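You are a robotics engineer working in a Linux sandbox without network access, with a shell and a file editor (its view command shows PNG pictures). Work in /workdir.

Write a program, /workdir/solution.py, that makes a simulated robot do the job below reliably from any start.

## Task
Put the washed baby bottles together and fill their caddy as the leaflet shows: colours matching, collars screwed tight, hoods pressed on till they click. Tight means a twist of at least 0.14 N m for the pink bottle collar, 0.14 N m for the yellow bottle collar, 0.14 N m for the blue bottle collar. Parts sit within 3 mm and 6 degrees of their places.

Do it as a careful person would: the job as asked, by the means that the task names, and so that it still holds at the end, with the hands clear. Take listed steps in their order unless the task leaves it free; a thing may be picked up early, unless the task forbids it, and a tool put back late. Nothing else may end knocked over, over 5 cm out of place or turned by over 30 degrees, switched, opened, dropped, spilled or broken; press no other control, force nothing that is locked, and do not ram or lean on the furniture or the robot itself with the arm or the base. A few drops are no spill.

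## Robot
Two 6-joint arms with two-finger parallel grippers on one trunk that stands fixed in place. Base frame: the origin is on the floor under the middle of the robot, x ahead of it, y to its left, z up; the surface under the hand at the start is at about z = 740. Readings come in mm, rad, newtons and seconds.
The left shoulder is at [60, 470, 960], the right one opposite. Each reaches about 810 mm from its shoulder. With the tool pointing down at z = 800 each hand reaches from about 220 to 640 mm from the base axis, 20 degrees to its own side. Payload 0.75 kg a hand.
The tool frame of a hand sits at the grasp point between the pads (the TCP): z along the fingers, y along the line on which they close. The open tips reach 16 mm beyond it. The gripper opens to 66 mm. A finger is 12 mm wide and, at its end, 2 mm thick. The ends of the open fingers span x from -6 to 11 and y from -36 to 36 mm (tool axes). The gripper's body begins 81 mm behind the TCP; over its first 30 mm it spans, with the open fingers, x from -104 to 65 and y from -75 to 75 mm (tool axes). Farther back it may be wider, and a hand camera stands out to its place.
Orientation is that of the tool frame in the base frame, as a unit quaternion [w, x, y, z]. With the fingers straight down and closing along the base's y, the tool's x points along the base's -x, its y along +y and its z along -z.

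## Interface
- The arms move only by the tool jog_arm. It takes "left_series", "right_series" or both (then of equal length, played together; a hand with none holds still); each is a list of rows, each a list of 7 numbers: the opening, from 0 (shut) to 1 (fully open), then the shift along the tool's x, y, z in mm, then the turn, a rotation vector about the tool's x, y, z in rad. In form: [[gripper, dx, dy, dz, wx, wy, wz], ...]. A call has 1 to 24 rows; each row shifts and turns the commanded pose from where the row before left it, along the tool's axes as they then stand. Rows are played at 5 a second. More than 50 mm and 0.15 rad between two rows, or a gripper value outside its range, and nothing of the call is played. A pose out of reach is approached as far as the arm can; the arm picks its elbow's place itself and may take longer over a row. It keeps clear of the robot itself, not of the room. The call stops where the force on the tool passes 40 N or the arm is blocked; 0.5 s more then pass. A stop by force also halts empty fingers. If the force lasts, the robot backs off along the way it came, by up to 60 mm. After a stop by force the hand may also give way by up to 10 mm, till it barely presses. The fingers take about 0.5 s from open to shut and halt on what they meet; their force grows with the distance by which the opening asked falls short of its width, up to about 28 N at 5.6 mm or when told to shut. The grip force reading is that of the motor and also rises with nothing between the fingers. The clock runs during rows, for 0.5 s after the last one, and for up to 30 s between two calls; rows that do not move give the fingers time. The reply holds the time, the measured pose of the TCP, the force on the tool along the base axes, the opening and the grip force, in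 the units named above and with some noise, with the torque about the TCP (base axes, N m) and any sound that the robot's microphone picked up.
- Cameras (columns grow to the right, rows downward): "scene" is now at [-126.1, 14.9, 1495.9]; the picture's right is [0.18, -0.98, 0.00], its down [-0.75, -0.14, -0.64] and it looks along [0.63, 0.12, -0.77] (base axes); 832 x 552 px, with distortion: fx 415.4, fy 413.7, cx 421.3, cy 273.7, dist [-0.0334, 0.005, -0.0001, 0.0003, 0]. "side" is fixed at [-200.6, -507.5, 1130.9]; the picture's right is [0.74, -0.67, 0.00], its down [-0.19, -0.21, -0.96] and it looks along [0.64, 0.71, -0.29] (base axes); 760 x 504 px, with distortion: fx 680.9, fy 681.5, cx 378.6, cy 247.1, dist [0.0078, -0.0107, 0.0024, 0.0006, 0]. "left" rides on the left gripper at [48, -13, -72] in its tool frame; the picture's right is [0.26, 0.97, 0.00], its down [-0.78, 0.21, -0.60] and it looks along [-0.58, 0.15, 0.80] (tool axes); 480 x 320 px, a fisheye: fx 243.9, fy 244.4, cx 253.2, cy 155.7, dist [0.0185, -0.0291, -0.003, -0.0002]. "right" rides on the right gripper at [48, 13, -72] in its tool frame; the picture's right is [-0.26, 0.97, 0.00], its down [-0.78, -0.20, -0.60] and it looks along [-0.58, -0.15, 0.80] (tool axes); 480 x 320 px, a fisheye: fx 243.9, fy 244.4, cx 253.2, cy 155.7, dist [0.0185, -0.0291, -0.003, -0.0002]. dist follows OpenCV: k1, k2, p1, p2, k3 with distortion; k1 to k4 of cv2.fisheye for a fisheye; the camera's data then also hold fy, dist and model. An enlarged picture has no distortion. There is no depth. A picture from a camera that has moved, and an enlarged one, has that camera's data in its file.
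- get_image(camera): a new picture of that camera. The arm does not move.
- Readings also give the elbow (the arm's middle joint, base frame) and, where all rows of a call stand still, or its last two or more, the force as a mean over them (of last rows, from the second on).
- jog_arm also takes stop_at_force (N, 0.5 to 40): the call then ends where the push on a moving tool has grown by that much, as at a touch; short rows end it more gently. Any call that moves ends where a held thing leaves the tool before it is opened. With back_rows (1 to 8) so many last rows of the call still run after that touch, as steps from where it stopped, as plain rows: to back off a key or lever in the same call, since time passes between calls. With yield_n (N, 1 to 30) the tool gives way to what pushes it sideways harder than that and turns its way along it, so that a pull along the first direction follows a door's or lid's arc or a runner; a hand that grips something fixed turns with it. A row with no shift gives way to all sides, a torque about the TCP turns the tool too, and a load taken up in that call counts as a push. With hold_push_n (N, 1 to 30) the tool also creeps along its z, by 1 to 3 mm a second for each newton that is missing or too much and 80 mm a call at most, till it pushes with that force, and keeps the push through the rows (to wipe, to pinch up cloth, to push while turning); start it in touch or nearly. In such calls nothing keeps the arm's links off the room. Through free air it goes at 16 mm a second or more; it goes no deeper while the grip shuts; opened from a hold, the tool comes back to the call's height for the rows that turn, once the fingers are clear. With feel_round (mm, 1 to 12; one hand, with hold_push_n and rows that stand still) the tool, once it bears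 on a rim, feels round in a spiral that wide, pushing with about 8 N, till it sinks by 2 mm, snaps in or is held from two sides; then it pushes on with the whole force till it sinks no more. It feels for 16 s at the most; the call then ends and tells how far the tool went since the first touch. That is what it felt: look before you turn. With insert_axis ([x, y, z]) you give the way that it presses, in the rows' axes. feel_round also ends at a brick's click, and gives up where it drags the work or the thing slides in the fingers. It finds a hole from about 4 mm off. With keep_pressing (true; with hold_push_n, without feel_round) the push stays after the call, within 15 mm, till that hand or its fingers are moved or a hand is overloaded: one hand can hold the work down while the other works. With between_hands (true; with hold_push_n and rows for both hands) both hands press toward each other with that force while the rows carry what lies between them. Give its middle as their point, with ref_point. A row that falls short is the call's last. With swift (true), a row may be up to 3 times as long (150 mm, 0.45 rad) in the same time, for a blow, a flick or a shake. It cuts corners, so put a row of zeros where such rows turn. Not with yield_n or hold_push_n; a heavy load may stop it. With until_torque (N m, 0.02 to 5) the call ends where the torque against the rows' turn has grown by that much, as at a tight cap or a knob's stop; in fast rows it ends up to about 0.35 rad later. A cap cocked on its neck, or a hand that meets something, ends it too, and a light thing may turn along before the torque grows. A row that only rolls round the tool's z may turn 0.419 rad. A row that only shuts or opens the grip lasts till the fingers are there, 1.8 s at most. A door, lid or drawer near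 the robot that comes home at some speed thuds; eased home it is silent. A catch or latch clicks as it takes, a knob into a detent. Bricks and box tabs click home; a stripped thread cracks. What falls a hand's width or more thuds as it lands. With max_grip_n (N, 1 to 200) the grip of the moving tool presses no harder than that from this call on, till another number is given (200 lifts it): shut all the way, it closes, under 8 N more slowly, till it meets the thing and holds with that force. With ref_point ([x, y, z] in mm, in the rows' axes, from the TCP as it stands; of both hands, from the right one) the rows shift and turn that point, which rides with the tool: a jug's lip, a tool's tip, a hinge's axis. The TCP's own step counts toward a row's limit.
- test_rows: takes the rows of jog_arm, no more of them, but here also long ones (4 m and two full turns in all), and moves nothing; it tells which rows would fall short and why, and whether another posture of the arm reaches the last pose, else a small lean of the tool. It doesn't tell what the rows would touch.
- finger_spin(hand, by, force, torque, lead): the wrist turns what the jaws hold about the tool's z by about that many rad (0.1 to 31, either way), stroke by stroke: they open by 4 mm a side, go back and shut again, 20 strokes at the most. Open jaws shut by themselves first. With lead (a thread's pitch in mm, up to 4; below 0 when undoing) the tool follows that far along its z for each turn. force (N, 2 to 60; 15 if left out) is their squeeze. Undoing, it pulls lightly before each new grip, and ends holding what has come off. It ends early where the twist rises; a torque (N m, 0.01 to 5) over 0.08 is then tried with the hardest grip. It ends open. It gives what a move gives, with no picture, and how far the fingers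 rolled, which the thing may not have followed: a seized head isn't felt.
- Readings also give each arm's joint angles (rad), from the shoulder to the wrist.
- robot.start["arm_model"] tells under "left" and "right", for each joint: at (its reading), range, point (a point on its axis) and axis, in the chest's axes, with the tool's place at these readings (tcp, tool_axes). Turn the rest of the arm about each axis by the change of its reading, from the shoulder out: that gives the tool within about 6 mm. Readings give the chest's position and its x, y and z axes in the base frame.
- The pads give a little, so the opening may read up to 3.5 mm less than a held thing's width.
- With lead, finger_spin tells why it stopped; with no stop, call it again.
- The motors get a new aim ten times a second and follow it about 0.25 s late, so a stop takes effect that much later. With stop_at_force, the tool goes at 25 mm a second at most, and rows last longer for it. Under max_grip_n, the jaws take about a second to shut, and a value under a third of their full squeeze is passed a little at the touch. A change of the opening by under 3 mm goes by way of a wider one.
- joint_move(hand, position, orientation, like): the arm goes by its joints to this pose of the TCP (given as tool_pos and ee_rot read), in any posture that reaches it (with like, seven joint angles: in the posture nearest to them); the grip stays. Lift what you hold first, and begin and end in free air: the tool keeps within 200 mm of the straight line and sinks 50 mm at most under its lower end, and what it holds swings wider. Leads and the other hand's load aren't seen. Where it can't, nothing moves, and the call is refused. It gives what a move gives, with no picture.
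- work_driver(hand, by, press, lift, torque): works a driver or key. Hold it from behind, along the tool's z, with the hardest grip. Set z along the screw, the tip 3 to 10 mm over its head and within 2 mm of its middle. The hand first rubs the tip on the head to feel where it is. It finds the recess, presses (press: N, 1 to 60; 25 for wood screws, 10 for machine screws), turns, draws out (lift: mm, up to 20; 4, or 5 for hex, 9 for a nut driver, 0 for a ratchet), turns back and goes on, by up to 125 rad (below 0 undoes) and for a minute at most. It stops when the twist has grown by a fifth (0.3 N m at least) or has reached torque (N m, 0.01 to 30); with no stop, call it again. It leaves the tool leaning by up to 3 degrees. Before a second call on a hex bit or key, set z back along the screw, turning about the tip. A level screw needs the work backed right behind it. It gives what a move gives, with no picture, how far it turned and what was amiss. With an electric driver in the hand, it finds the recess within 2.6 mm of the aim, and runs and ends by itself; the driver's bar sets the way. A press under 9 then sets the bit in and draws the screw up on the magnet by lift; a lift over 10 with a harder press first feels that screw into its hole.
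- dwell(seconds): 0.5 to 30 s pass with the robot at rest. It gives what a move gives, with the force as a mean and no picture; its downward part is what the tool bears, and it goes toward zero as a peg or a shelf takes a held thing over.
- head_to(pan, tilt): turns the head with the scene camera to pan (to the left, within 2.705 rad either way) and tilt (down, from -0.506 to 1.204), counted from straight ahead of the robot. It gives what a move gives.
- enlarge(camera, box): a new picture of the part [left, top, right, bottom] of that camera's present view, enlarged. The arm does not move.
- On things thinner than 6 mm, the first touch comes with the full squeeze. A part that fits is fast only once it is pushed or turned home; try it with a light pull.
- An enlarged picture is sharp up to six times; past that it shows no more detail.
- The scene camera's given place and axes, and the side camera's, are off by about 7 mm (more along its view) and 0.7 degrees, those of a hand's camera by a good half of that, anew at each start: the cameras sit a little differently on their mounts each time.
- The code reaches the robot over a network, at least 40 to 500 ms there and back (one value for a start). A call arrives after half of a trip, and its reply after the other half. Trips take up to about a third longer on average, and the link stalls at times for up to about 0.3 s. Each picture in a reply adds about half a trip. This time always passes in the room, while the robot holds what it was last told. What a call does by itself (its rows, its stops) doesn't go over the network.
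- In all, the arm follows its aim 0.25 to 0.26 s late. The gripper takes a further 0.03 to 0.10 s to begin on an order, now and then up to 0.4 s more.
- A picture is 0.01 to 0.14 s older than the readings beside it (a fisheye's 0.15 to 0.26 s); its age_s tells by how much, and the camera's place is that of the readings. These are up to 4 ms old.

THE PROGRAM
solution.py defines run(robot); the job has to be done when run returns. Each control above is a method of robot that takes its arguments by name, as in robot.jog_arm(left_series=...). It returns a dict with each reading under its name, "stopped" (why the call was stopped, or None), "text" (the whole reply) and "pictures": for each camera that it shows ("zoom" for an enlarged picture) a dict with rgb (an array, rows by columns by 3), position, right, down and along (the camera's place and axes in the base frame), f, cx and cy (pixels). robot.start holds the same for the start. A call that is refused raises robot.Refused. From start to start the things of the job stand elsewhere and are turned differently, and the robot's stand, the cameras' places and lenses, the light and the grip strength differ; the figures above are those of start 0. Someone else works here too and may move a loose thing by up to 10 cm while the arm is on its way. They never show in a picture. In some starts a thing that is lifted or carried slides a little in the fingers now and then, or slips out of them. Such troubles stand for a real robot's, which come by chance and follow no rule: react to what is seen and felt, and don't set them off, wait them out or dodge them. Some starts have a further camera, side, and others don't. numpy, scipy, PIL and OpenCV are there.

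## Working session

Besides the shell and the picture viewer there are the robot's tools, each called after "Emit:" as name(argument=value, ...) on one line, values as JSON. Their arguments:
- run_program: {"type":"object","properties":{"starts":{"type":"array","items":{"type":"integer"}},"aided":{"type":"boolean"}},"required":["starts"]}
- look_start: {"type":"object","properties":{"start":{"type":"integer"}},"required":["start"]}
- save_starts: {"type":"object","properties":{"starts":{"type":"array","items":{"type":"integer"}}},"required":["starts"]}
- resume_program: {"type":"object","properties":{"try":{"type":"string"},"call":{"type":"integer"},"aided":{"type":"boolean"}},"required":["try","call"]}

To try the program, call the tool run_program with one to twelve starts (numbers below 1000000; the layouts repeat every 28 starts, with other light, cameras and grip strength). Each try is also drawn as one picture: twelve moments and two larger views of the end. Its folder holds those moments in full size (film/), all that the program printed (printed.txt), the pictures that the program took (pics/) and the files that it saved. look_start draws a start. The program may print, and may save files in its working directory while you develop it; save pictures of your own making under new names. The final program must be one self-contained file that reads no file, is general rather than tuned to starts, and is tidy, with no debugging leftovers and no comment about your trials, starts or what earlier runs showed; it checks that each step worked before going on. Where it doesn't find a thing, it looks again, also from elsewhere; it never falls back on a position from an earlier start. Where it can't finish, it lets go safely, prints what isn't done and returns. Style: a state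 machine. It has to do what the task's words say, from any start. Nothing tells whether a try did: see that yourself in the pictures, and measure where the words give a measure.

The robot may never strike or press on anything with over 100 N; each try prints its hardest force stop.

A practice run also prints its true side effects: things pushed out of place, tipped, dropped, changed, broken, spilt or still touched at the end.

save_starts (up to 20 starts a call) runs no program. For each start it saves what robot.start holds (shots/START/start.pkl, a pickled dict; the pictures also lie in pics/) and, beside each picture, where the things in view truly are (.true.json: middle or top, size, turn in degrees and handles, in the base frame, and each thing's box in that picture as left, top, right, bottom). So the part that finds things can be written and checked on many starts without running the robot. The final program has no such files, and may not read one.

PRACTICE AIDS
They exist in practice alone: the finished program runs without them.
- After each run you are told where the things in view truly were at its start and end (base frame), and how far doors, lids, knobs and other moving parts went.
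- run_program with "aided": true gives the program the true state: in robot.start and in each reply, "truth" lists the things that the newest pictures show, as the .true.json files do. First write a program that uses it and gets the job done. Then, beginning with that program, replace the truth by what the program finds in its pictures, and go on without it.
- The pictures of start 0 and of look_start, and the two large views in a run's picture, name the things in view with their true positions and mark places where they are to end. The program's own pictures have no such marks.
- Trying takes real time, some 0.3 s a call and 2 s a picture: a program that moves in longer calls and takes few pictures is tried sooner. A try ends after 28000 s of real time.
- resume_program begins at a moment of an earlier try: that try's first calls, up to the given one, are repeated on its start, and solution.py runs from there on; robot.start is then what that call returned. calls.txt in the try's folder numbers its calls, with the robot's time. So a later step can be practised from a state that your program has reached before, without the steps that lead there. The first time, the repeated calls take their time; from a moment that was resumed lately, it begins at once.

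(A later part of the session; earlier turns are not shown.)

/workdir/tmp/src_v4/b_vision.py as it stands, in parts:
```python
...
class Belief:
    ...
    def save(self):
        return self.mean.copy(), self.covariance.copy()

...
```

```bash
cd /workdir; cat src/head.txt; cat src/d_arm.py
```

```text
"""Puts three baby bottles together in their caddy, and stands the brush in its tube.

The parts are found by laying models of them over the pictures. The same fits tell how far the arms and cameras are
from where they are read, so each look on the way makes the next move truer. The class Job, at the end, is the state
machine that goes through the leaflet's steps. Lengths are in mm, angles in rad unless named otherwise.
"""
from c_parts import *


# ------------------------------------------------------------------ the arms

FULL_OPENING = 66.0


class Trouble(Exception):
    """A step did not work out."""


def pose_of(reply, side):
    w, x, y, z = reply[side + '_ee_rot']
    return Pose(Rotation.from_quat([x, y, z, w]).as_matrix(), reply[side + '_tool_pos'])


def eased(count):
    """Shares of a way, one for each row, slow at both ends."""
    s = np.arange(1, count + 1) / count
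    return 0.35 * s + 0.65 * (1 - np.cos(np.pi * s)) / 2


class Arm:
    """One arm, and the frame of its tool. Poses are true ones: the belief holds how the readings are off."""

    OFFSET_SPREAD = np.r_[np.radians([1.5, 1.5, 1.5, 4, 3, 3]), 5, 5, 4]
    PLAY_SPREAD = np.r_[np.radians([0.1, 0.12, 0.2, 0.45, 0.5, 0.4]), 0.7, 0.7, 0.8]
    FRICTION = np.array([2.0, 7.0, 5.0, 3.0, 3.5, 3.0]) * 1e-3

    def __init__(self, link, side):
        self.link, self.side, self.belief = link, side, link.belief
        self.offsets, self.play = self.belief.add(self.OFFSET_SPREAD), self.belief.add(self.PLAY_SPREAD)
        self.read(link.robot.start)
        self.aim, self.aim_known = self.reading, False
        self.goal = self.q
        self.grip = min(self.width / FULL_OPENING, 1.0)
        self.bias = np.zeros(3)
        mount = self.reading.inv() @ given_pose(link.robot.start['pictures'][side])
        self.camera = Frame(mount, self, self.belief, self.belief.add(spreads(3.5, 0.3)))
        self.held = None

    def read(self, reply):
        if self.side + '_tool_pos' in reply:
            self.q = joints_of(reply[self.side + '_joint angles'], self.side)
            self.refine(pose_of(reply, self.side))
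            self.width = reply[self.side + '_grip_width']
            self.squeeze = reply[self.side + '_finger_force']
            self.force = np.array(reply[self.side + '_contact_force'])
            self.moment = np.array(reply[self.side + '_moment'])

    def refine(self, reading):
        """Bring the joint angles in line with a reading of the tool's pose."""
        scale = np.array([1, 1, 1, 60, 60, 60])
        J = jacobian(self.q, self.side) * scale[:, None]
        rest = chain(self.q, self.side)[0].offset_to(reading) * scale
        self.reading, self.q = reading, self.q + np.linalg.solve(J.T @ J + 300 * np.eye(6), J.T @ rest)

    # -- the model of the true arm

    @property
    def error(self):
        return self.belief.mean[self.offsets] + self.belief.mean[self.play]

    def pose_at(self, q):
        error = self.error
        return chain(q + error[:6], self.side)[0].shifted(error[6:])

    @property
    def pose(self):
        return self.pose_at(self.q)

    def twists(self, belief):
        twists = np.zeros((6, len(belief.mean)))
        if belief is self.belief:
            _, points, axes = chain(self.q + self.error[:6], self.side)
            joints = np.vstack([np.cross(points + self.error[6:], axes).T, axes.T])
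            twists[:, self.offsets] = twists[:, self.play] = np.hstack([joints, np.eye(6)[:, :3]])
        return twists

    def joints_for(self, pose, near=None):
        """The readings at which the tool truly has this pose, or None."""
        error = self.error
        q = solve_joints(pose.shifted(-error[6:]), self.side, None if near is None else near + error[:6])
        return None if q is None else q - error[:6]

    def leeway(self, pose):
        """How far, in rad, the joints are from their limits and from a stretched elbow or wrist."""
        q = self.joints_for(pose)
        return -1.0 if q is None else min(joint_margin(q), q[2] - 0.37, abs(q[4]) - 0.1)

    def drawn_in(self, pose):
        """A pose in free air, brought a little nearer to the shoulder where it is beyond the arm's reach."""
        inward = unit((SHOULDER[self.side] - pose.p) * [1, 1, 0])
        nearer = (pose.shifted(inward * short) for short in range(0, 21, 5))
        return next((near for near in nearer if joint_margin(self.joints_for(near)) >= 0), pose)

    def forget_play(self, keep):
        self.belief.fade(self.play, keep, self.PLAY_SPREAD)

    def fingers(self):
        """Both fingers as bodies, the blades first."""
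        return [Body(FINGERS[sign][piece], 'black', Frame(Pose(None, Y * sign * self.width / 2), self))
                for piece in (0, 1) for sign in (-1, 1)]

    def bulk(self):
        """The palm and the links as bodies."""
        joints = chain(self.q, self.side)[1]
        links = [Pose(swing(Z, end - start), start) for start, end in zip(joints[1:3], joints[[2, 4]])]
        return ([Body(shape, 'black', Frame(self.pose)) for shape in PALM_SHAPES]
                + [Body(LINK_SHAPE, 'black', Frame(pose)) for pose in links])

    # -- moving

    def lag(self, q, direction):
        """How far each joint's command must lead it, given the way that it moves."""
        reach = norm((chain(q, self.side)[1][4] - SHOULDER[self.side])[:2]) / 500
        sag = np.array([0, -0.022 * reach, -0.005, 0, 0, 0])
        friction = self.FRICTION * [1, 1.8 * reach, 1, 1, 1, 1]
        return sag + direction * friction

    def play_rows(self, aims, grip=None, **options):
        """Send commanded poses as rows."""
        self.grip = self.grip if grip is None else float(np.clip(grip, 0, 1))
        rows = []
        for aim in aims:
            step = self.aim.offset_to(aim)
            count = int(max(norm(step[:3]) / 48, norm(step[3:]) / 0.145)) + 1
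            for part in [self.aim.blend(aim, (k + 1) / count) for k in range(count)]:
                local = self.aim.inv() @ part
                rows.append([self.grip, *map(float, local.p), *map(float, turn_vector(local.R))])
                self.aim = part
        for first in range(0, len(rows), 24):
            reply = self.link.call('jog_arm', **{self.side + '_series': rows[first:first + 24]}, **options)
            if reply['stopped']:
                self.lose_aim()
                raise Trouble(f'the {self.side} arm was stopped: {reply["stopped"]}')

    def lose_aim(self):
        """After a stop the commanded pose is no longer known: take it to be where the tool rests."""
        self.aim = chain(self.q + self.lag(self.q, np.zeros(6)), self.side)[0]
        self.aim_known, self.goal = False, self.q

    def follow(self, joints, **options):
        """Move through joint readings, with the commands leading by the expected lag."""
        aims, last = [], self.q
        direction = np.zeros(6)
        for k, q in enumerate(joints):
            ahead = joints[min(k + 1, len(joints) - 1)] - last
            direction = np.where(np.abs(ahead) > 1e-3, np.sign(ahead), direction)
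            aims.append(chain(q + self.lag(q, direction), self.side)[0].shifted(self.bias))
            last = np.where(np.abs(ahead) > 1e-3, q, last)
        self.goal = joints[-1]
        self.play_rows(aims, **options)

    def line(self, target, speed=120.0, start=None, **options):
        """Move the tool along a straight line, at `speed` mm a second."""
        start = start or self.pose_at(self.goal)
        step = start.offset_to(target)
        length = max(norm(step[:3]), 220 * norm(step[3:]))
        self.forget_play(np.exp(-length / 250))
        joints, q = [], self.q
        for s in eased(max(2, int(np.ceil(5 * length / speed)))):
            q = self.joints_for(start.blend(target, s), q)
            if joint_margin(q) < -0.015:
                raise Trouble(f'the {self.side} hand cannot reach {np.round(target.p)}')
            joints.append(q)
        self.follow(joints, **options)

    def swing_to(self, q):
        """Go by the joints to these readings, through free air."""
        self.forget_play(np.exp(-norm(q - self.q) / 0.5))
        aim = chain(q + self.lag(q, np.sign(np.round(q - self.q, 2))), self.side)[0]
        x, y, z, w = map(float, Rotation.from_matrix(aim.R).as_quat())
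        like = np.insert(joints_of(np.insert(q, 2, 0), self.side), 2, 0)
        reply = self.link.call('joint_move', hand=self.side, position=[float(v) for v in aim.p],
                               orientation=[w, x, y, z], like=[float(v) for v in like])
        self.aim, self.aim_known, self.goal = aim, True, q
        if reply['stopped']:
            self.lose_aim()
            raise Trouble(f'the {self.side} arm was stopped: {reply["stopped"]}')

    def creep(self, target, back, point=(0, 0, 0)):
        """Come slowly onto a pose from a little way back, and allow for the miss from then on."""
        across = unit(np.cross(Z, target.p - SHOULDER[self.side]))
        self.line(target.shifted(back + 3 * across), 70)
        self.line(target, 16)
        miss = target(point) - self.pose(point)
        self.bias = np.clip(self.bias + 0.7 * miss, -5, 5)

    def arrive(self, target, way):
        """Go slowly to a pose in the direction `way`, and on if the tool falls short of it."""
        self.line(target, 16)
        for _ in range(4):
            short = (target.p - self.pose.p) @ unit(way)
            if short < 2:
                break
            self.play_rows([self.aim.shifted(unit(way) * min(short, 4) * share) for share in (0.4, 0.8)])

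    def push(self, force, rows, roll=0.0, shift=(0, 0, 0), **options):
        """Press along the tool while it rolls; `shift` is a sideways correction along the base axes."""
        side, width = self.reading.R.T @ shift * [1, 1, 0], self.width
        series = [[self.grip, *map(float, side), 0, 0, 0]] + [[self.grip, 0, 0, 0, 0, 0, float(roll / rows)]] * rows
        self.aim_known = False
        reply = self.link.call('jog_arm', **{self.side + '_series': series}, hold_push_n=force, **options)
        if self.width < 0.7 * width:
            raise Trouble(f'the {self.side} fingers have slid off what they pressed on')
        return reply

    def set_grip(self, width, rows=2, **options):
        self.play_rows([self.aim] * rows, grip=width / FULL_OPENING, **options)


class Link:
    """The calls to the robot; it keeps both arms' readings up to date."""

    def __init__(self, robot):
        self.robot, self.belief = robot, Belief()
        self.arms = {side: Arm(self, side) for side in SHOULDER}
        self.heard = ''

    def call(self, name, **arguments):
        try:
            reply = getattr(self.robot, name)(**arguments)
        except self.robot.Refused as refusal:
            raise Trouble(f'{name} was refused: {refusal}')
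        for arm in self.arms.values():
            arm.read(reply)
        self.heard += str(reply.get('heard') or '')
        return reply

    def picture(self, camera, box=None):
        if camera in self.arms:
            time.sleep(0.25)
        if box is None:
            picture = self.call('get_image', camera=camera)['pictures'][camera]
        else:
            picture = self.call('enlarge', camera=camera, box=[int(round(v)) for v in box])['pictures']['zoom']
        if camera in self.arms:
            arm = self.arms[camera]
            arm.refine(given_pose(picture) @ arm.camera.rest.inv())
        return picture
```

Emit:
run_program(starts=[200,201,202,203,204,205,206,207,208,209,210,211], aided=false)

```text
start 200: the program ran to its end; ended at 1133 s after 623 calls; force stops 0; side effects: none; picture: runs/033_start200/film.png
truly, at the start (base frame, mm): pink baby bottle middle [472.0, 526.0, 800.0], turned 79.0 degrees; bottle teat middle [438.0, 371.0, 760.0], turned 111.0 degrees; yellow baby bottle middle [555.0, 510.0, 800.0], turned 149.0 degrees; bottle teat middle [391.0, 224.0, 760.0], turned 124.0 degrees; blue baby bottle middle [388.0, 542.0, 800.0], turned -141.0 degrees; bottle teat middle [367.0, 157.0, 760.0], turned 78.0 degrees; teat brush middle [544.0, 449.0, 805.0], turned 79.0 degrees; pink bottle collar middle [531.0, -54.0, 751.0], turned 89.0 degrees; pink bottle hood middle [439.0, -70.0, 762.0], turned 95.0 degrees; yellow bottle collar middle [286.0, -47.0, 751.0], turned 94.0 degrees; yellow bottle hood middle [598.0, -173.0, 762.0], turned 80.0 degrees; blue bottle collar middle [400.0, 32.0, 751.0], turned 60.0 degrees; blue bottle hood middle [417.0, -178.0, 762.0], turned 91.0 degrees; bottle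 drying board middle [468.0, 506.0, 765.0], turned -101.0 degrees; baby bottle caddy middle [495.0, 175.0, 760.0], turned -90.0 degrees; juicer lid middle [350.0, -355.0, 782.0], turned 90.0 degrees
truly, at the end (base frame, mm): pink baby bottle middle [494.0, 280.0, 801.0], turned 59.0 degrees; bottle teat middle [493.0, 111.0, 870.0], turned 48.0 degrees; yellow baby bottle middle [494.0, 196.0, 801.0], turned -48.0 degrees; bottle teat middle [495.0, 196.0, 870.0], turned 77.0 degrees; blue baby bottle middle [494.0, 110.0, 801.0], turned -103.0 degrees; bottle teat middle [493.0, 280.0, 870.0], turned 73.0 degrees; teat brush middle [496.0, 50.0, 806.0], turned 118.0 degrees; pink bottle collar middle [494.0, 280.0, 854.0], turned -157.0 degrees; pink bottle hood middle [494.0, 280.0, 880.0], turned 136.0 degrees; yellow bottle collar middle [494.0, 196.0, 854.0], turned 154.0 degrees; yellow bottle hood middle [494.0, 196.0, 880.0], turned 127.0 degrees; blue bottle collar middle [494.0, 110.0, 854.0], turned 131.0 degrees; blue bottle hood middle [494.0, 110.0, 880.0], turned 128.0 degrees; juicer lid middle [350.0, -355.0, 782.0], turned 90.0 degrees; juicer motor middle [470.0, -525.0, 802.0], turned -90.0 degrees; bottle drying board middle [467.0, 506.0, 765.0], turned -101.0 degrees
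PICK: the blue collar is not where it was
All is done.

start 201: the program ran to its end; ended at 1208 s after 667 calls; force stops 0; side effects: none; picture: runs/033_start201/film.png
truly, at the start (base frame, mm): pink baby bottle middle [488.0, 463.0, 800.0], turned 94.0 degrees; bottle teat middle [360.0, 287.0, 760.0], turned 92.0 degrees; yellow baby bottle middle [573.0, 468.0, 800.0], turned 164.0 degrees; bottle teat middle [409.0, 210.0, 760.0], turned 86.0 degrees; blue baby bottle middle [403.0, 457.0, 800.0], turned -126.0 degrees; bottle teat middle [347.0, 90.0, 760.0], turned 102.0 degrees; teat brush middle [577.0, 406.0, 805.0], turned 94.0 degrees; pink bottle collar middle [545.0, -71.0, 751.0], turned 90.0 degrees; pink bottle hood middle [460.0, -122.0, 762.0], turned 113.0 degrees; yellow bottle collar middle [297.0, 15.0, 751.0], turned 85.0 degrees; yellow bottle hood middle [450.0, -22.0, 762.0], turned 84.0 degrees; blue bottle collar middle [379.0, 5.0, 751.0], turned 83.0 degrees; blue bottle hood middle [294.0, -127.0, 762.0], turned 61.0 degrees; baby bottle caddy middle [495.0, 175.0, 760.0], turned -90.0 degrees; bottle drying board middle [489.0, 443.0, 765.0], turned -86.0 degrees; juicer lid middle [350.0, -355.0, 782.0], turned 90.0 degrees
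truly, at the end (base frame, mm): pink baby bottle middle [495.0, 280.0, 801.0], turned 44.0 degrees; bottle teat middle [494.0, 195.0, 870.0], turned 61.0 degrees; yellow baby bottle middle [495.0, 195.0, 801.0], turned -75.0 degrees; bottle teat middle [494.0, 111.0, 870.0], turned -11.0 degrees; blue baby bottle middle [494.0, 110.0, 801.0], turned 160.0 degrees; bottle teat middle [494.0, 280.0, 870.0], turned 114.0 degrees; teat brush middle [495.0, 49.0, 806.0], turned 117.0 degrees; pink bottle collar middle [495.0, 280.0, 854.0], turned -144.0 degrees; pink bottle hood middle [495.0, 280.0, 880.0], turned 163.0 degrees; yellow bottle collar middle [495.0, 195.0, 854.0], turned -180.0 degrees; yellow bottle hood middle [495.0, 195.0, 880.0], turned 124.0 degrees; blue bottle collar middle [494.0, 110.0, 854.0], turned 86.0 degrees; blue bottle hood middle [494.0, 110.0, 880.0], turned 99.0 degrees; juicer lid middle [350.0, -355.0, 782.0], turned 90.0 degrees; juicer motor middle [470.0, -525.0, 802.0], turned -90.0 degrees; bottle drying board middle [489.0, 443.0, 765.0], turned -86.0 degrees
HAND_BACK: the blue bottle has shifted
All is done.

start 202: the program ran to its end; ended at 1272 s after 681 calls; force stops 0; side effects: none; picture: runs/033_start202/film.png
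truly, at the start (base frame, mm): pink baby bottle middle [432.0, 465.0, 800.0], turned 68.0 degrees; bottle teat middle [346.0, 261.0, 760.0], turned 64.0 degrees; yellow baby bottle middle [510.0, 434.0, 800.0], turned 138.0 degrees; bottle teat middle [398.0, 175.0, 760.0], turned 93.0 degrees; blue baby bottle middle [353.0, 497.0, 800.0], turned -152.0 degrees; bottle teat middle [384.0, 84.0, 760.0], turned 94.0 degrees; teat brush middle [488.0, 376.0, 805.0], turned 68.0 degrees; pink bottle collar middle [516.0, -27.0, 751.0], turned 77.0 degrees; pink bottle hood middle [458.0, -159.0, 762.0], turned 54.0 degrees; yellow bottle collar middle [327.0, 17.0, 751.0], turned 85.0 degrees; yellow bottle hood middle [555.0, -172.0, 762.0], turned 112.0 degrees; blue bottle collar middle [434.0, -20.0, 751.0], turned 71.0 degrees; blue bottle hood middle [296.0, -124.0, 762.0], turned 117.0 degrees; bottle drying board middle [424.0, 447.0, 765.0], turned -112.0 degrees; baby bottle caddy middle [495.0, 175.0, 760.0], turned -90.0 degrees; juicer lid middle [350.0, -355.0, 782.0], turned 90.0 degrees
truly, at the end (base frame, mm): pink baby bottle middle [495.0, 279.0, 801.0], turned 64.0 degrees; bottle teat middle [494.0, 279.0, 870.0], turned 52.0 degrees; yellow baby bottle middle [494.0, 195.0, 801.0], turned -8.0 degrees; bottle teat middle [495.0, 111.0, 870.0], turned -88.0 degrees; blue baby bottle middle [494.0, 111.0, 801.0], turned -153.0 degrees; bottle teat middle [494.0, 195.0, 870.0], turned 70.0 degrees; teat brush middle [494.0, 50.0, 806.0], turned 117.0 degrees; pink bottle collar middle [495.0, 279.0, 854.0], turned -174.0 degrees; pink bottle hood middle [495.0, 279.0, 880.0], turned 105.0 degrees; yellow bottle collar middle [494.0, 195.0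, 854.0], turned 177.0 degrees; yellow bottle hood middle [494.0, 195.0, 880.0], turned 159.0 degrees; blue bottle collar middle [494.0, 111.0, 854.0], turned 108.0 degrees; blue bottle hood middle [494.0, 111.0, 880.0], turned 148.0 degrees; juicer lid middle [350.0, -355.0, 782.0], turned 90.0 degrees; bottle drying board middle [424.0, 447.0, 765.0], turned -112.0 degrees; juicer motor middle [470.0, -525.0, 802.0], turned -90.0 degrees
All is done.

start 203: the program ran to its end; ended at 1549 s after 754 calls; force stops 0; side effects: none; picture: runs/033_start203/film.png
truly, at the start (base frame, mm): pink baby bottle middle [507.0, 463.0, 800.0], turned 86.0 degrees; bottle teat middle [418.0, 265.0, 760.0], turned 91.0 degrees; yellow baby bottle middle [592.0, 456.0, 800.0], turned 156.0 degrees; bottle teat middle [395.0, 184.0, 760.0], turned 120.0 degrees; blue baby bottle middle [422.0, 469.0, 800.0], turned -134.0 degrees; bottle teat middle [393.0, 40.0, 760.0], turned 69.0 degrees; teat brush middle [587.0, 394.0, 805.0], turned 86.0 degrees; pink bottle collar middle [525.0, -58.0, 751.0], turned 76.0 degrees; pink bottle hood middle [480.0, -153.0, 762.0], turned 82.0 degrees; yellow bottle collar middle [326.0, 25.0, 751.0], turned 86.0 degrees; yellow bottle hood middle [652.0, -90.0, 762.0], turned 71.0 degrees; blue bottle collar middle [394.0, -55.0, 751.0], turned 107.0 degrees; blue bottle hood middle [411.0, -193.0, 762.0], turned 98.0 degrees; baby bottle caddy middle [495.0, 175.0, 760.0], turned -90.0 degrees; bottle drying board middle [505.0, 443.0, 765.0], turned -94.0 degrees; juicer lid middle [350.0, -355.0, 782.0], turned 90.0 degrees
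truly, at the end (base frame, mm): pink baby bottle middle [495.0, 280.0, 801.0], turned 50.0 degrees; bottle teat middle [494.0, 279.0, 870.0], turned 73.0 degrees; yellow baby bottle middle [495.0, 195.0, 801.0], turned -133.0 degrees; bottle teat middle [496.0, 110.0, 870.0], turned 155.0 degrees; blue baby bottle middle [495.0, 110.0, 801.0], turned -136.0 degrees; bottle teat middle [496.0, 195.0, 870.0], turned 4.0 degrees; teat brush middle [496.0, 49.0, 806.0], turned 127.0 degrees; pink bottle collar middle [495.0, 280.0, 854.0], turned -170.0 degrees; pink bottle hood middle [495.0, 280.0, 880.0], turned 134.0 degrees; yellow bottle collar middle [495.0, 195.0, 854.0], turned 120.0 degrees; yellow bottle hood middle [495.0, 195.0, 880.0], turned 104.0 degrees; blue bottle collar middle [495.0, 110.0, 854.0], turned 164.0 degrees; blue bottle hood middle [495.0, 110.0, 880.0], turned 138.0 degrees; juicer lid middle [350.0, -355.0, 782.0], turned 90.0 degrees; juicer motor middle [470.0, -525.0, 802.0], turned -90.0 degrees; juicer auger middle [400.0, -655.0, 773.0], turned 107.0 degrees
HAND_ACROSS: the blue bottle has shifted
PLACE: the blue collar has shifted
All is done.

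start 204: the program ran to its end; ended at 1393 s after 701 calls; force stops 0; side effects: none; picture: runs/033_start204/film.png
truly, at the start (base frame, mm): pink baby bottle middle [506.0, 477.0, 800.0], turned 64.0 degrees; bottle teat middle [314.0, 289.0, 760.0], turned 71.0 degrees; yellow baby bottle middle [582.0, 439.0, 800.0], turned 134.0 degrees; bottle teat middle [324.0, 206.0, 760.0], turned 99.0 degrees; blue baby bottle middle [429.0, 514.0, 800.0], turned -156.0 degrees; bottle teat middle [408.0, 137.0, 760.0], turned 84.0 degrees; teat brush middle [555.0, 384.0, 805.0], turned 64.0 degrees; pink bottle collar middle [581.0, 10.0, 751.0], turned 108.0 degrees; pink bottle hood middle [436.0, -154.0, 762.0], turned 96.0 degrees; yellow bottle collar middle [348.0, -51.0, 751.0], turned 98.0 degrees; yellow bottle hood middle [562.0, -134.0, 762.0], turned 72.0 degrees; blue bottle collar middle [325.0, 42.0, 751.0], turned 103.0 degrees; blue bottle hood middle [363.0, -168.0, 762.0], turned 124.0 degrees; bottle drying board middle [497.0, 459.0, 765.0], turned -116.0 degrees; baby bottle caddy middle [495.0, 175.0, 760.0], turned -90.0 degrees; juicer lid middle [350.0, -355.0, 782.0], turned 90.0 degrees
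truly, at the end (base frame, mm): pink baby bottle middle [496.0, 280.0, 801.0], turned 77.0 degrees; bottle teat middle [496.0, 280.0, 870.0], turned 69.0 degrees; yellow baby bottle middle [496.0, 195.0, 801.0], turned -11.0 degrees; bottle teat middle [497.0, 109.0, 870.0], turned 33.0 degrees; blue baby bottle middle [496.0, 109.0, 801.0], turned -106.0 degrees; bottle teat middle [496.0, 194.0, 870.0], turned 57.0 degrees; teat brush middle [497.0, 49.0, 806.0], turned 109.0 degrees; pink bottle collar middle [496.0, 280.0, 854.0], turned -131.0 degrees; pink bottle hood middle [496.0, 280.0, 880.0], turned 144.0 degrees; yellow bottle collar middle [496.0, 195.0, 854.0], turned 175.0 degrees; yellow bottle hood middle [496.0, 195.0, 880.0], turned 114.0 degrees; blue bottle collar middle [496.0, 109.0, 854.0], turned 164.0 degrees; blue bottle hood middle [496.0, 109.0, 880.0], turned 158.0 degrees; juicer lid middle [350.0, -355.0, 782.0], turned 90.0 degrees; juicer motor middle [470.0, -525.0, 802.0], turned -90.0 degrees; bottle drying board middle [497.0, 459.0, 765.0], turned -116.0 degrees
PICK: the teat is not where it was
All is done.

start 205: the program ran to its end; ended at 1170 s after 670 calls; force stops 0; side effects: none; picture: runs/033_start205/film.png
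truly, at the start (base frame, mm): pink baby bottle middle [387.0, 474.0, 800.0], turned 96.0 degrees; bottle teat middle [378.0, 295.0, 760.0], turned 112.0 degrees; yellow baby bottle middle [471.0, 483.0, 800.0], turned 166.0 degrees; bottle teat middle [322.0, 170.0, 760.0], turned 84.0 degrees; blue baby bottle middle [302.0, 465.0, 800.0], turned -124.0 degrees; bottle teat middle [409.0, 73.0, 760.0], turned 81.0 degrees; teat brush middle [478.0, 421.0, 805.0], turned 96.0 degrees; pink bottle collar middle [511.0, -16.0, 751.0], turned 83.0 degrees; pink bottle hood middle [454.0, -174.0, 762.0], turned 110.0 degrees; yellow bottle collar middle [288.0, -49.0, 751.0], turned 75.0 degrees; yellow bottle hood middle [591.0, -173.0, 762.0], turned 111.0 degrees; blue bottle collar middle [319.0, 52.0, 751.0], turned 90.0 degrees; blue bottle hood middle [481.0, -89.0, 762.0], turned 74.0 degrees; bottle drying board middle [389.0, 454.0, 765.0], turned -84.0 degrees; baby bottle caddy middle [495.0, 175.0, 760.0], turned -90.0 degrees
truly, at the end (base frame, mm): pink baby bottle middle [494.0, 281.0, 801.0], turned 36.0 degrees; bottle teat middle [495.0, 196.0, 870.0], turned 54.0 degrees; yellow baby bottle middle [494.0, 195.0, 801.0], turned -110.0 degrees; bottle teat middle [495.0, 281.0, 870.0], turned 86.0 degrees; blue baby bottle middle [494.0, 111.0, 801.0], turned -127.0 degrees; bottle teat middle [495.0, 111.0, 870.0], turned 34.0 degrees; teat brush middle [495.0, 49.0, 806.0], turned 128.0 degrees; pink bottle collar middle [495.0, 281.0, 854.0], turned 178.0 degrees; pink bottle hood middle [495.0, 281.0, 880.0], turned 162.0 degrees; yellow bottle collar middle [494.0, 195.0, 854.0], turned 114.0 degrees; yellow bottle hood middle [494.0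, 195.0, 880.0], turned 149.0 degrees; blue bottle collar middle [494.0, 111.0, 854.0], turned 172.0 degrees; blue bottle hood middle [494.0, 111.0, 880.0], turned 103.0 degrees; juicer lid middle [350.0, -355.0, 782.0], turned 90.0 degrees; bottle drying board middle [389.0, 454.0, 765.0], turned -84.0 degrees; juicer motor middle [470.0, -525.0, 802.0], turned -90.0 degrees
PLACE: the teat has shifted
PLACE: the left arm was stopped: stopped in row 2 (left hand): the held thing left the tool; the commanded pose is now the measured one
The teat has slipped out of the hand.
PLACE: the pink collar has shifted
All is done.

start 206: the program ran to its end; ended at 1169 s after 686 calls; force stops 0; side effects: none; picture: runs/033_start206/film.png
truly, at the start (base frame, mm): pink baby bottle middle [507.0, 484.0, 800.0], turned 121.0 degrees; bottle teat middle [304.0, 210.0, 760.0], turned 97.0 degrees; yellow baby bottle middle [580.0, 527.0, 800.0], turned -169.0 degrees; bottle teat middle [403.0, 237.0, 760.0], turned 97.0 degrees; blue baby bottle middle [433.0, 440.0, 800.0], turned -99.0 degrees; bottle teat middle [413.0, 60.0, 760.0], turned 92.0 degrees; teat brush middle [611.0, 474.0, 805.0], turned 121.0 degrees; pink bottle collar middle [597.0, -15.0, 751.0], turned 102.0 degrees; pink bottle hood middle [477.0, -181.0, 762.0], turned 93.0 degrees; yellow bottle collar middle [309.0, -31.0, 751.0], turned 127.0 degrees; yellow bottle hood middle [571.0, -136.0, 762.0], turned 88.0 degrees; blue bottle collar middle [437.0, -62.0, 751.0], turned 74.0 degrees; blue bottle hood middle [286.0, -132.0, 762.0], turned 110.0 degrees; baby bottle caddy middle [495.0, 175.0, 760.0], turned -90.0 degrees; juicer lid middle [350.0, -355.0, 782.0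], turned 90.0 degrees; bottle drying board middle [517.0, 466.0, 765.0], turned -59.0 degrees
truly, at the end (base frame, mm): pink baby bottle middle [495.0, 281.0, 801.0], turned -40.0 degrees; bottle teat middle [494.0, 282.0, 870.0], turned 39.0 degrees; yellow baby bottle middle [494.0, 195.0, 801.0], turned -78.0 degrees; bottle teat middle [494.0, 196.0, 870.0], turned 68.0 degrees; blue baby bottle middle [494.0, 111.0, 801.0], turned 174.0 degrees; bottle teat middle [494.0, 112.0, 870.0], turned -4.0 degrees; teat brush middle [492.0, 51.0, 806.0], turned 126.0 degrees; pink bottle collar middle [495.0, 281.0, 854.0], turned 171.0 degrees; pink bottle hood middle [495.0, 281.0, 880.0], turned 144.0 degrees; yellow bottle collar middle [494.0, 195.0, 854.0], turned -133.0 degrees; yellow bottle hood middle [494.0, 195.0, 880.0], turned 113.0 degrees; blue bottle collar middle [494.0, 111.0, 854.0], turned 123.0 degrees; blue bottle hood middle [494.0, 111.0, 880.0], turned 138.0 degrees; juicer lid middle [350.0, -355.0, 782.0], turned 90.0 degrees; juicer motor middle [470.0, -525.0, 802.0], turned -90.0 degrees; juicer auger middle [400.0, -655.0, 773.0], turned 107.0 degrees
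All is done.

start 207: the program ran to its end; ended at 1315 s after 669 calls; force stops 0; side effects: none; picture: runs/033_start207/film.png
truly, at the start (base frame, mm): pink baby bottle middle [453.0, 469.0, 800.0], turned 104.0 degrees; bottle teat middle [310.0, 278.0, 760.0], turned 79.0 degrees; yellow baby bottle middle [536.0, 490.0, 800.0], turned 174.0 degrees; bottle teat middle [347.0, 177.0, 760.0], turned 116.0 degrees; blue baby bottle middle [371.0, 449.0, 800.0], turned -116.0 degrees; bottle teat middle [318.0, 94.0, 760.0], turned 93.0 degrees; teat brush middle [551.0, 430.0, 805.0], turned 104.0 degrees; pink bottle collar middle [616.0, -27.0, 751.0], turned 58.0 degrees; pink bottle hood middle [379.0, -61.0, 762.0], turned 84.0 degrees; yellow bottle collar middle [320.0, 16.0, 751.0], turned 75.0 degrees; yellow bottle hood middle [536.0, -150.0, 762.0], turned 77.0 degrees; blue bottle collar middle [463.0, -48.0, 751.0], turned 91.0 degrees; blue bottle hood middle [355.0, -166.0, 762.0], turned 58.0 degrees; bottle drying board middle [458.0, 450.0, 765.0], turned -76.0 degrees; baby bottle caddy middle [495.0, 175.0, 760.0], turned -90.0 degrees; juicer lid middle [350.0, -355.0, 782.0], turned 90.0 degrees
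truly, at the end (base frame, mm): pink baby bottle middle [495.0, 279.0, 801.0], turned 32.0 degrees; bottle teat middle [495.0, 279.0, 870.0], turned 73.0 degrees; yellow baby bottle middle [494.0, 194.0, 801.0], turned -78.0 degrees; bottle teat middle [494.0, 110.0, 870.0], turned 36.0 degrees; blue baby bottle middle [495.0, 110.0, 801.0], turned 164.0 degrees; bottle teat middle [494.0, 195.0, 870.0], turned 92.0 degrees; teat brush middle [496.0, 49.0, 806.0], turned 125.0 degrees; pink bottle collar middle [495.0, 279.0, 854.0], turned -179.0 degrees; pink bottle hood middle [495.0, 279.0, 880.0], turned 123.0 degrees; yellow bottle collar middle [494.0, 194.0, 854.0], turned 170.0 degrees; yellow bottle hood middle [494.0, 194.0, 880.0], turned 123.0 degrees; blue bottle collar middle [495.0, 110.0, 854.0], turned 120.0 degrees; blue bottle hood middle [495.0, 110.0, 880.0], turned 97.0 degrees; juicer lid middle [350.0, -355.0, 782.0], turned 90.0 degrees; juicer motor middle [470.0, -525.0, 802.0], turned -90.0 degrees; bottle drying board middle [458.0, 450.0, 765.0], turned -76.0 degrees
All is done.

start 208: the program ran to its end; ended at 1333 s after 711 calls; force stops 0; side effects: none; picture: runs/033_start208/film.png
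truly, at the start (base frame, mm): pink baby bottle middle [531.0, 500.0, 800.0], turned 59.0 degrees; bottle teat middle [411.0, 297.0, 760.0], turned 106.0 degrees; yellow baby bottle middle [604.0, 456.0, 800.0], turned 129.0 degrees; bottle teat middle [404.0, 202.0, 760.0], turned 77.0 degrees; blue baby bottle middle [458.0, 545.0, 800.0], turned -161.0 degrees; bottle teat middle [385.0, 100.0, 760.0], turned 74.0 degrees; teat brush middle [572.0, 403.0, 805.0], turned 59.0 degrees; pink bottle collar middle [511.0, -39.0, 751.0], turned 94.0 degrees; pink bottle hood middle [439.0, -110.0, 762.0], turned 118.0 degrees; yellow bottle collar middle [289.0, -32.0, 751.0], turned 74.0 degrees; yellow bottle hood middle [535.0, -171.0, 762.0], turned 70.0 degrees; blue bottle collar middle [367.0, -29.0, 751.0], turned 56.0 degrees; blue bottle hood middle [345.0, -146.0, 762.0], turned 104.0 degrees; bottle drying board middle [521.0, 483.0, 765.0], turned -121.0 degrees; baby bottle caddy middle [495.0, 175.0, 760.0], turned -90.0 degrees; juicer lid middle [350.0, -355.0, 782.0], turned 90.0 degrees
truly, at the end (base frame, mm): pink baby bottle middle [494.0, 280.0, 801.0], turned 36.0 degrees; bottle teat middle [494.0, 280.0, 870.0], turned 37.0 degrees; yellow baby bottle middle [494.0, 195.0, 801.0], turned -8.0 degrees; bottle teat middle [494.0, 110.0, 870.0], turned 33.0 degrees; blue baby bottle middle [494.0, 110.0, 801.0], turned -98.0 degrees; bottle teat middle [493.0, 195.0, 870.0], turned 43.0 degrees; teat brush middle [496.0, 49.0, 806.0], turned 102.0 degrees; pink bottle collar middle [494.0, 280.0, 854.0], turned 161.0 degrees; pink bottle hood middle [494.0, 280.0, 880.0], turned -127.0 degrees; yellow bottle collar middle [494.0, 195.0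, 854.0], turned 163.0 degrees; yellow bottle hood middle [494.0, 195.0, 880.0], turned 130.0 degrees; blue bottle collar middle [494.0, 110.0, 854.0], turned 122.0 degrees; blue bottle hood middle [494.0, 110.0, 880.0], turned 137.0 degrees; juicer lid middle [350.0, -355.0, 782.0], turned 90.0 degrees; juicer motor middle [470.0, -525.0, 802.0], turned -90.0 degrees; juicer auger middle [400.0, -655.0, 773.0], turned 107.0 degrees
PICK: the blue hood is not where it was
All is done.

start 209: the program ran to its end; ended at 1463 s after 717 calls; force stops 0; side effects: none; picture: runs/033_start209/film.png
truly, at the start (base frame, mm): pink baby bottle middle [450.0, 474.0, 800.0], turned 79.0 degrees; bottle teat middle [311.0, 270.0, 760.0], turned 91.0 degrees; yellow baby bottle middle [533.0, 458.0, 800.0], turned 149.0 degrees; bottle teat middle [368.0, 200.0, 760.0], turned 64.0 degrees; blue baby bottle middle [366.0, 490.0, 800.0], turned -141.0 degrees; bottle teat middle [384.0, 71.0, 760.0], turned 78.0 degrees; teat brush middle [522.0, 397.0, 805.0], turned 79.0 degrees; pink bottle collar middle [594.0, -11.0, 751.0], turned 105.0 degrees; pink bottle hood middle [456.0, -172.0, 762.0], turned 102.0 degrees; yellow bottle collar middle [372.0, -23.0, 751.0], turned 106.0 degrees; yellow bottle hood middle [572.0, -166.0, 762.0], turned 119.0 degrees; blue bottle collar middle [482.0, -56.0, 751.0], turned 58.0 degrees; blue bottle hood middle [315.0, -166.0, 762.0], turned 101.0 degrees; baby bottle caddy middle [495.0, 175.0, 760.0], turned -90.0 degrees; bottle drying board middle [446.0, 454.0, 765.0], turned -101.0 degrees; juicer lid middle [350.0, -355.0, 782.0], turned 90.0 degrees
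truly, at the end (base frame, mm): pink baby bottle middle [495.0, 279.0, 801.0], turned 69.0 degrees; bottle teat middle [495.0, 278.0, 870.0], turned 93.0 degrees; yellow baby bottle middle [496.0, 195.0, 801.0], turned -78.0 degrees; bottle teat middle [495.0, 194.0, 870.0], turned -33.0 degrees; blue baby bottle middle [493.0, 110.0, 801.0], turned -131.0 degrees; bottle teat middle [492.0, 110.0, 870.0], turned 33.0 degrees; teat brush middle [493.0, 49.0, 806.0], turned 125.0 degrees; pink bottle collar middle [495.0, 279.0, 854.0], turned -128.0 degrees; pink bottle hood middle [495.0, 279.0, 880.0], turned 162.0 degrees; yellow bottle collar middle [496.0, 195.0, 854.0], turned 118.0 degrees; yellow bottle hood middle [496.0, 195.0, 880.0], turned 164.0 degrees; blue bottle collar middle [493.0, 110.0, 854.0], turned 113.0 degrees; blue bottle hood middle [493.0, 110.0, 880.0], turned 135.0 degrees; juicer lid middle [350.0, -355.0, 782.0], turned 90.0 degrees; juicer motor middle [470.0, -525.0, 802.0], turned -90.0 degrees; bottle drying board middle [446.0, 454.0, 765.0], turned -101.0 degrees
All is done.

start 210: the program ran to its end; ended at 1125 s after 625 calls; force stops 0; side effects: none; picture: runs/033_start210/film.png
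truly, at the start (base frame, mm): pink baby bottle middle [442.0, 496.0, 800.0], turned 64.0 degrees; bottle teat middle [394.0, 275.0, 760.0], turned 115.0 degrees; yellow baby bottle middle [518.0, 459.0, 800.0], turned 134.0 degrees; bottle teat middle [402.0, 166.0, 760.0], turned 84.0 degrees; blue baby bottle middle [366.0, 534.0, 800.0], turned -156.0 degrees; bottle teat middle [307.0, 192.0, 760.0], turned 85.0 degrees; teat brush middle [491.0, 403.0, 805.0], turned 64.0 degrees; pink bottle collar middle [521.0, -17.0, 751.0], turned 78.0 degrees; pink bottle hood middle [335.0, -49.0, 762.0], turned 74.0 degrees; yellow bottle collar middle [365.0, 23.0, 751.0], turned 90.0 degrees; yellow bottle hood middle [506.0, -184.0, 762.0], turned 60.0 degrees; blue bottle collar middle [441.0, -32.0, 751.0], turned 85.0 degrees; blue bottle hood middle [414.0, -139.0, 762.0], turned 67.0 degrees; baby bottle caddy middle [495.0, 175.0, 760.0], turned -90.0 degrees; bottle drying board middle [433.0, 478.0, 765.0], turned -116.0 degrees; juicer lid middle [350.0, -355.0, 782.0], turned 90.0 degrees
truly, at the end (base frame, mm): pink baby bottle middle [493.0, 280.0, 801.0], turned 46.0 degrees; bottle teat middle [493.0, 196.0, 870.0], turned 8.0 degrees; yellow baby bottle middle [493.0, 195.0, 801.0], turned -10.0 degrees; bottle teat middle [494.0, 110.0, 870.0], turned 120.0 degrees; blue baby bottle middle [495.0, 109.0, 801.0], turned -96.0 degrees; bottle teat middle [493.0, 280.0, 870.0], turned 59.0 degrees; teat brush middle [495.0, 50.0, 806.0], turned 100.0 degrees; pink bottle collar middle [493.0, 280.0, 854.0], turned 141.0 degrees; pink bottle hood middle [493.0, 280.0, 880.0], turned 113.0 degrees; yellow bottle collar middle [493.0, 195.0,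 854.0], turned -173.0 degrees; yellow bottle hood middle [493.0, 195.0, 880.0], turned 105.0 degrees; blue bottle collar middle [495.0, 109.0, 854.0], turned 149.0 degrees; blue bottle hood middle [495.0, 109.0, 880.0], turned 101.0 degrees; juicer lid middle [350.0, -355.0, 782.0], turned 90.0 degrees; bottle drying board middle [433.0, 478.0, 765.0], turned -116.0 degrees; juicer motor middle [470.0, -525.0, 802.0], turned -90.0 degrees
All is done.

start 211: the program ran to its end; ended at 1407 s after 699 calls; force stops 0; side effects: none; picture: runs/033_start211/film.png
truly, at the start (base frame, mm): pink baby bottle middle [508.0, 473.0, 800.0], turned 78.0 degrees; bottle teat middle [386.0, 255.0, 760.0], turned 114.0 degrees; yellow baby bottle middle [591.0, 455.0, 800.0], turned 148.0 degrees; bottle teat middle [406.0, 172.0, 760.0], turned 104.0 degrees; blue baby bottle middle [425.0, 490.0, 800.0], turned -142.0 degrees; bottle teat middle [330.0, 144.0, 760.0], turned 110.0 degrees; teat brush middle [578.0, 394.0, 805.0], turned 78.0 degrees; pink bottle collar middle [610.0, 44.0, 751.0], turned 76.0 degrees; pink bottle hood middle [454.0, -42.0, 762.0], turned 52.0 degrees; yellow bottle collar middle [363.0, 46.0, 751.0], turned 73.0 degrees; yellow bottle hood middle [550.0, -79.0, 762.0], turned 69.0 degrees; blue bottle collar middle [380.0, -59.0, 751.0], turned 89.0 degrees; blue bottle hood middle [417.0, -177.0, 762.0], turned 78.0 degrees; baby bottle caddy middle [495.0, 175.0, 760.0], turned -90.0 degrees; bottle drying board middle [504.0, 453.0, 765.0], turned -102.0 degrees; juicer lid middle [350.0, -355.0, 782.0], turned 90.0 degrees
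truly, at the end (base frame, mm): pink baby bottle middle [495.0, 280.0, 801.0], turned 73.0 degrees; bottle teat middle [495.0, 196.0, 870.0], turned 120.0 degrees; yellow baby bottle middle [495.0, 195.0, 801.0], turned 1.0 degrees; bottle teat middle [494.0, 111.0, 870.0], turned 125.0 degrees; blue baby bottle middle [494.0, 110.0, 801.0], turned -132.0 degrees; bottle teat middle [495.0, 280.0, 870.0], turned 128.0 degrees; teat brush middle [496.0, 49.0, 806.0], turned 113.0 degrees; pink bottle collar middle [495.0, 280.0, 854.0], turned -157.0 degrees; pink bottle hood middle [495.0, 280.0, 880.0], turned 93.0 degrees; yellow bottle collar middle [495.0, 195.0, 854.0], turned 153.0 degrees; yellow bottle hood middle [495.0, 195.0, 880.0], turned 106.0 degrees; blue bottle collar middle [494.0, 110.0, 854.0], turned 155.0 degrees; blue bottle hood middle [494.0, 110.0, 880.0], turned 118.0 degrees; juicer lid middle [350.0, -355.0, 782.0], turned 90.0 degrees; juicer motor middle [470.0, -525.0, 802.0], turned -90.0 degrees; juicer auger middle [400.0, -655.0, 773.0], turned 107.0 degrees
All is done.
```

```bash
cd /workdir; cmp solution.py tmp/solution_033.py && echo same; cat runs/033_start205/printed.txt; ls runs/033_start205; grep -n -v -E 'jog_arm$|get_image$|enlarge$' runs/033_start205/calls.txt | head -40; ls runs/033_start205/film
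```

```text
same
PLACE: the teat has shifted
PLACE: the left arm was stopped: stopped in row 2 (left hand): the held thing left the tool; the commanded pose is now the measured one
The teat has slipped out of the hand.
PLACE: the pink collar has shifted
All is done.
calls.txt
film
film.png
pics
printed.txt
solution.py
1:1 0.8 s joint_move
3:3 6.0 s joint_move
5:5 8.8 s head_to
284:284 481.9 s joint_move
320:320 537.1 s joint_move
328:328 560.2 s joint_move
338:338 590.4 s joint_move
362:362 634.3 s joint_move
370:370 657.4 s joint_move
380:380 682.6 s joint_move
446:446 795.0 s joint_move
454:454 817.3 s joint_move
464:464 842.0 s joint_move
521:521 926.6 s joint_move
00_0s.png
01_49s.png
02_91s.png
03_133s.png
04_192s.png
05_270s.png
06_412s.png
07_567s.png
08_752s.png
09_883s.png
10_1036s.png
11_1170s.png
```

View /workdir/runs/033_start205/film.png

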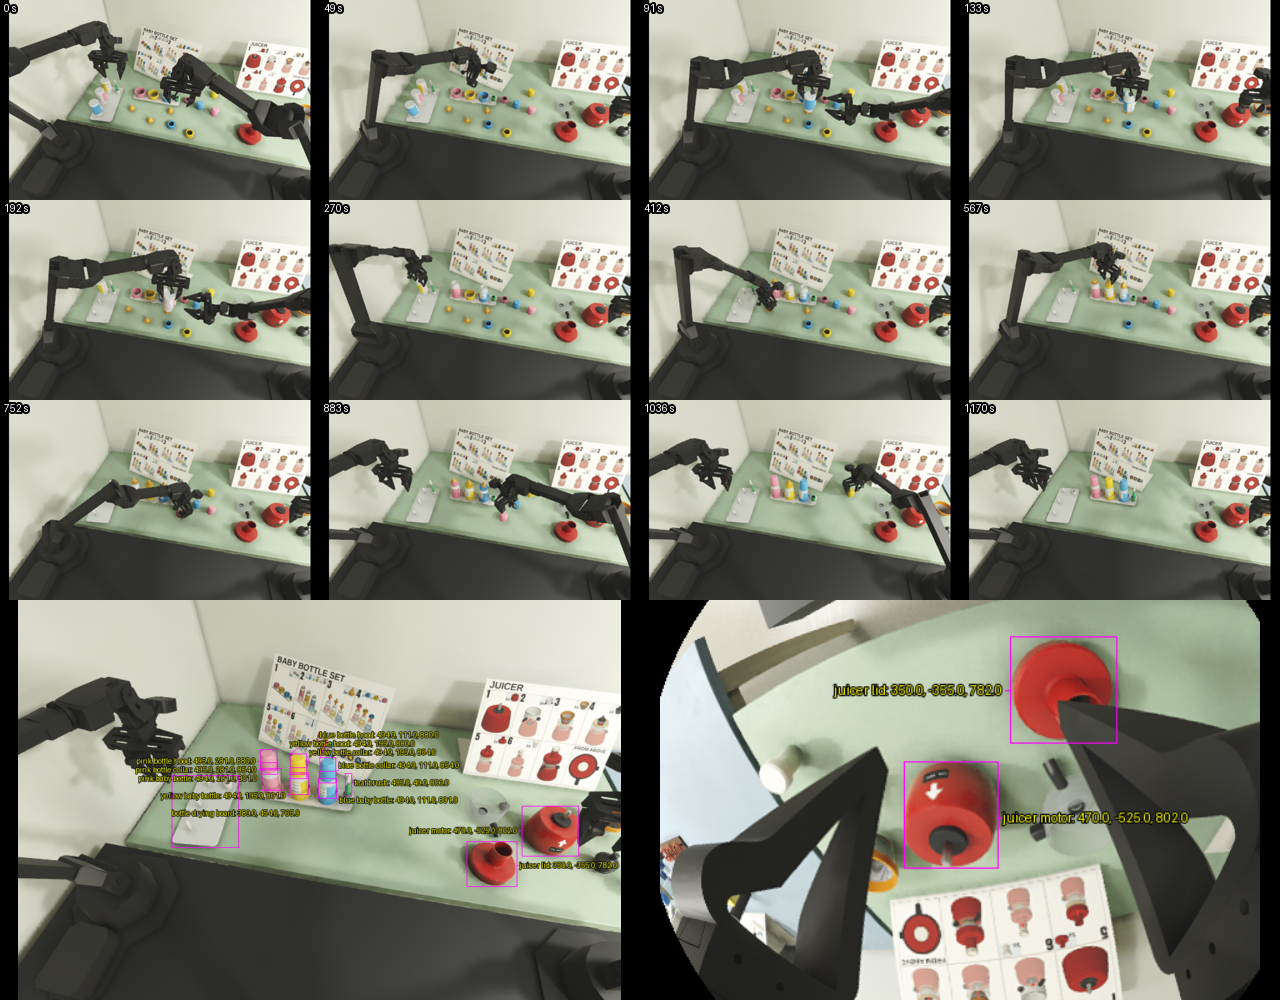

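```bash
cd /workdir; cat > tmp/around.py <<'E'
import sys,glob,os
from PIL import Image,ImageDraw
run,lo,hi=sys.argv[1],int(sys.argv[2]),int(sys.argv[3]); kinds=sys.argv[4:] or ['left']
calls=[l.split() for l in open(f'runs/{run}/calls.txt')]
pc=[(int(c[0]),c[1]) for c in calls if len(c)>3 and c[3] in('enlarge','get_image')]
pics=sorted((p for p in glob.glob(f'runs/{run}/pics/*.png') if not os.path.basename(p).startswith('000')),key=lambda s:int(os.path.basename(s).split('_')[0]))
sel=[(c,t,p) for (c,t),p in zip(pc,pics) if lo<=c<=hi and any(k in p for k in kinds)][:12]
S=Image.new('RGB',(1440,320*((len(sel)+2)//3)))
for i,(c,t,p) in enumerate(sel):
    m=Image.open(p).convert('RGB').resize((480,320)); ImageDraw.Draw(m).text((200,4),f'call {c} t {t}',fill='red'); S.paste(m,(480*(i%3),320*(i//3)))
S.save('tmp/around.png'); print([c for c,_,_ in sel])
E
sed -n 262,300p runs/033_start205/calls.txt | tr '\n' ';'; python3 tmp/around.py 033_start205 262 300 left
```

```text
262 448.2 s get_image;263 450.5 s jog_arm;264 450.8 s get_image;265 452.6 s jog_arm;266 454.2 s jog_arm;267 454.5 s get_image;268 457.8 s jog_arm;269 459.4 s jog_arm;270 459.7 s get_image;271 463.4 s jog_arm;272 463.9 s get_image;273 466.1 s jog_arm;274 467.7 s jog_arm;275 468.0 s get_image;276 472.3 s jog_arm;277 473.7 s jog_arm;278 473.7 s enlarge;279 473.9 s enlarge;280 474.1 s enlarge;281 478.3 s jog_arm;282 478.6 s get_image;283 481.1 s jog_arm;284 481.9 s joint_move;285 483.3 s jog_arm;286 484.9 s jog_arm;287 486.6 s jog_arm;288 486.7 s enlarge;289 486.9 s enlarge;290 487.1 s enlarge;291 491.3 s get_image;292 492.6 s enlarge;293 492.8 s enlarge;294 493.0 s enlarge;295 499.7 s jog_arm;296 500.1 s get_image;297 501.6 s jog_arm;298 501.9 s get_image;299 503.6 s jog_arm;300 505.2 s jog_arm;[262, 264, 267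, 270, 272, 275, 282, 291, 296, 298]
```

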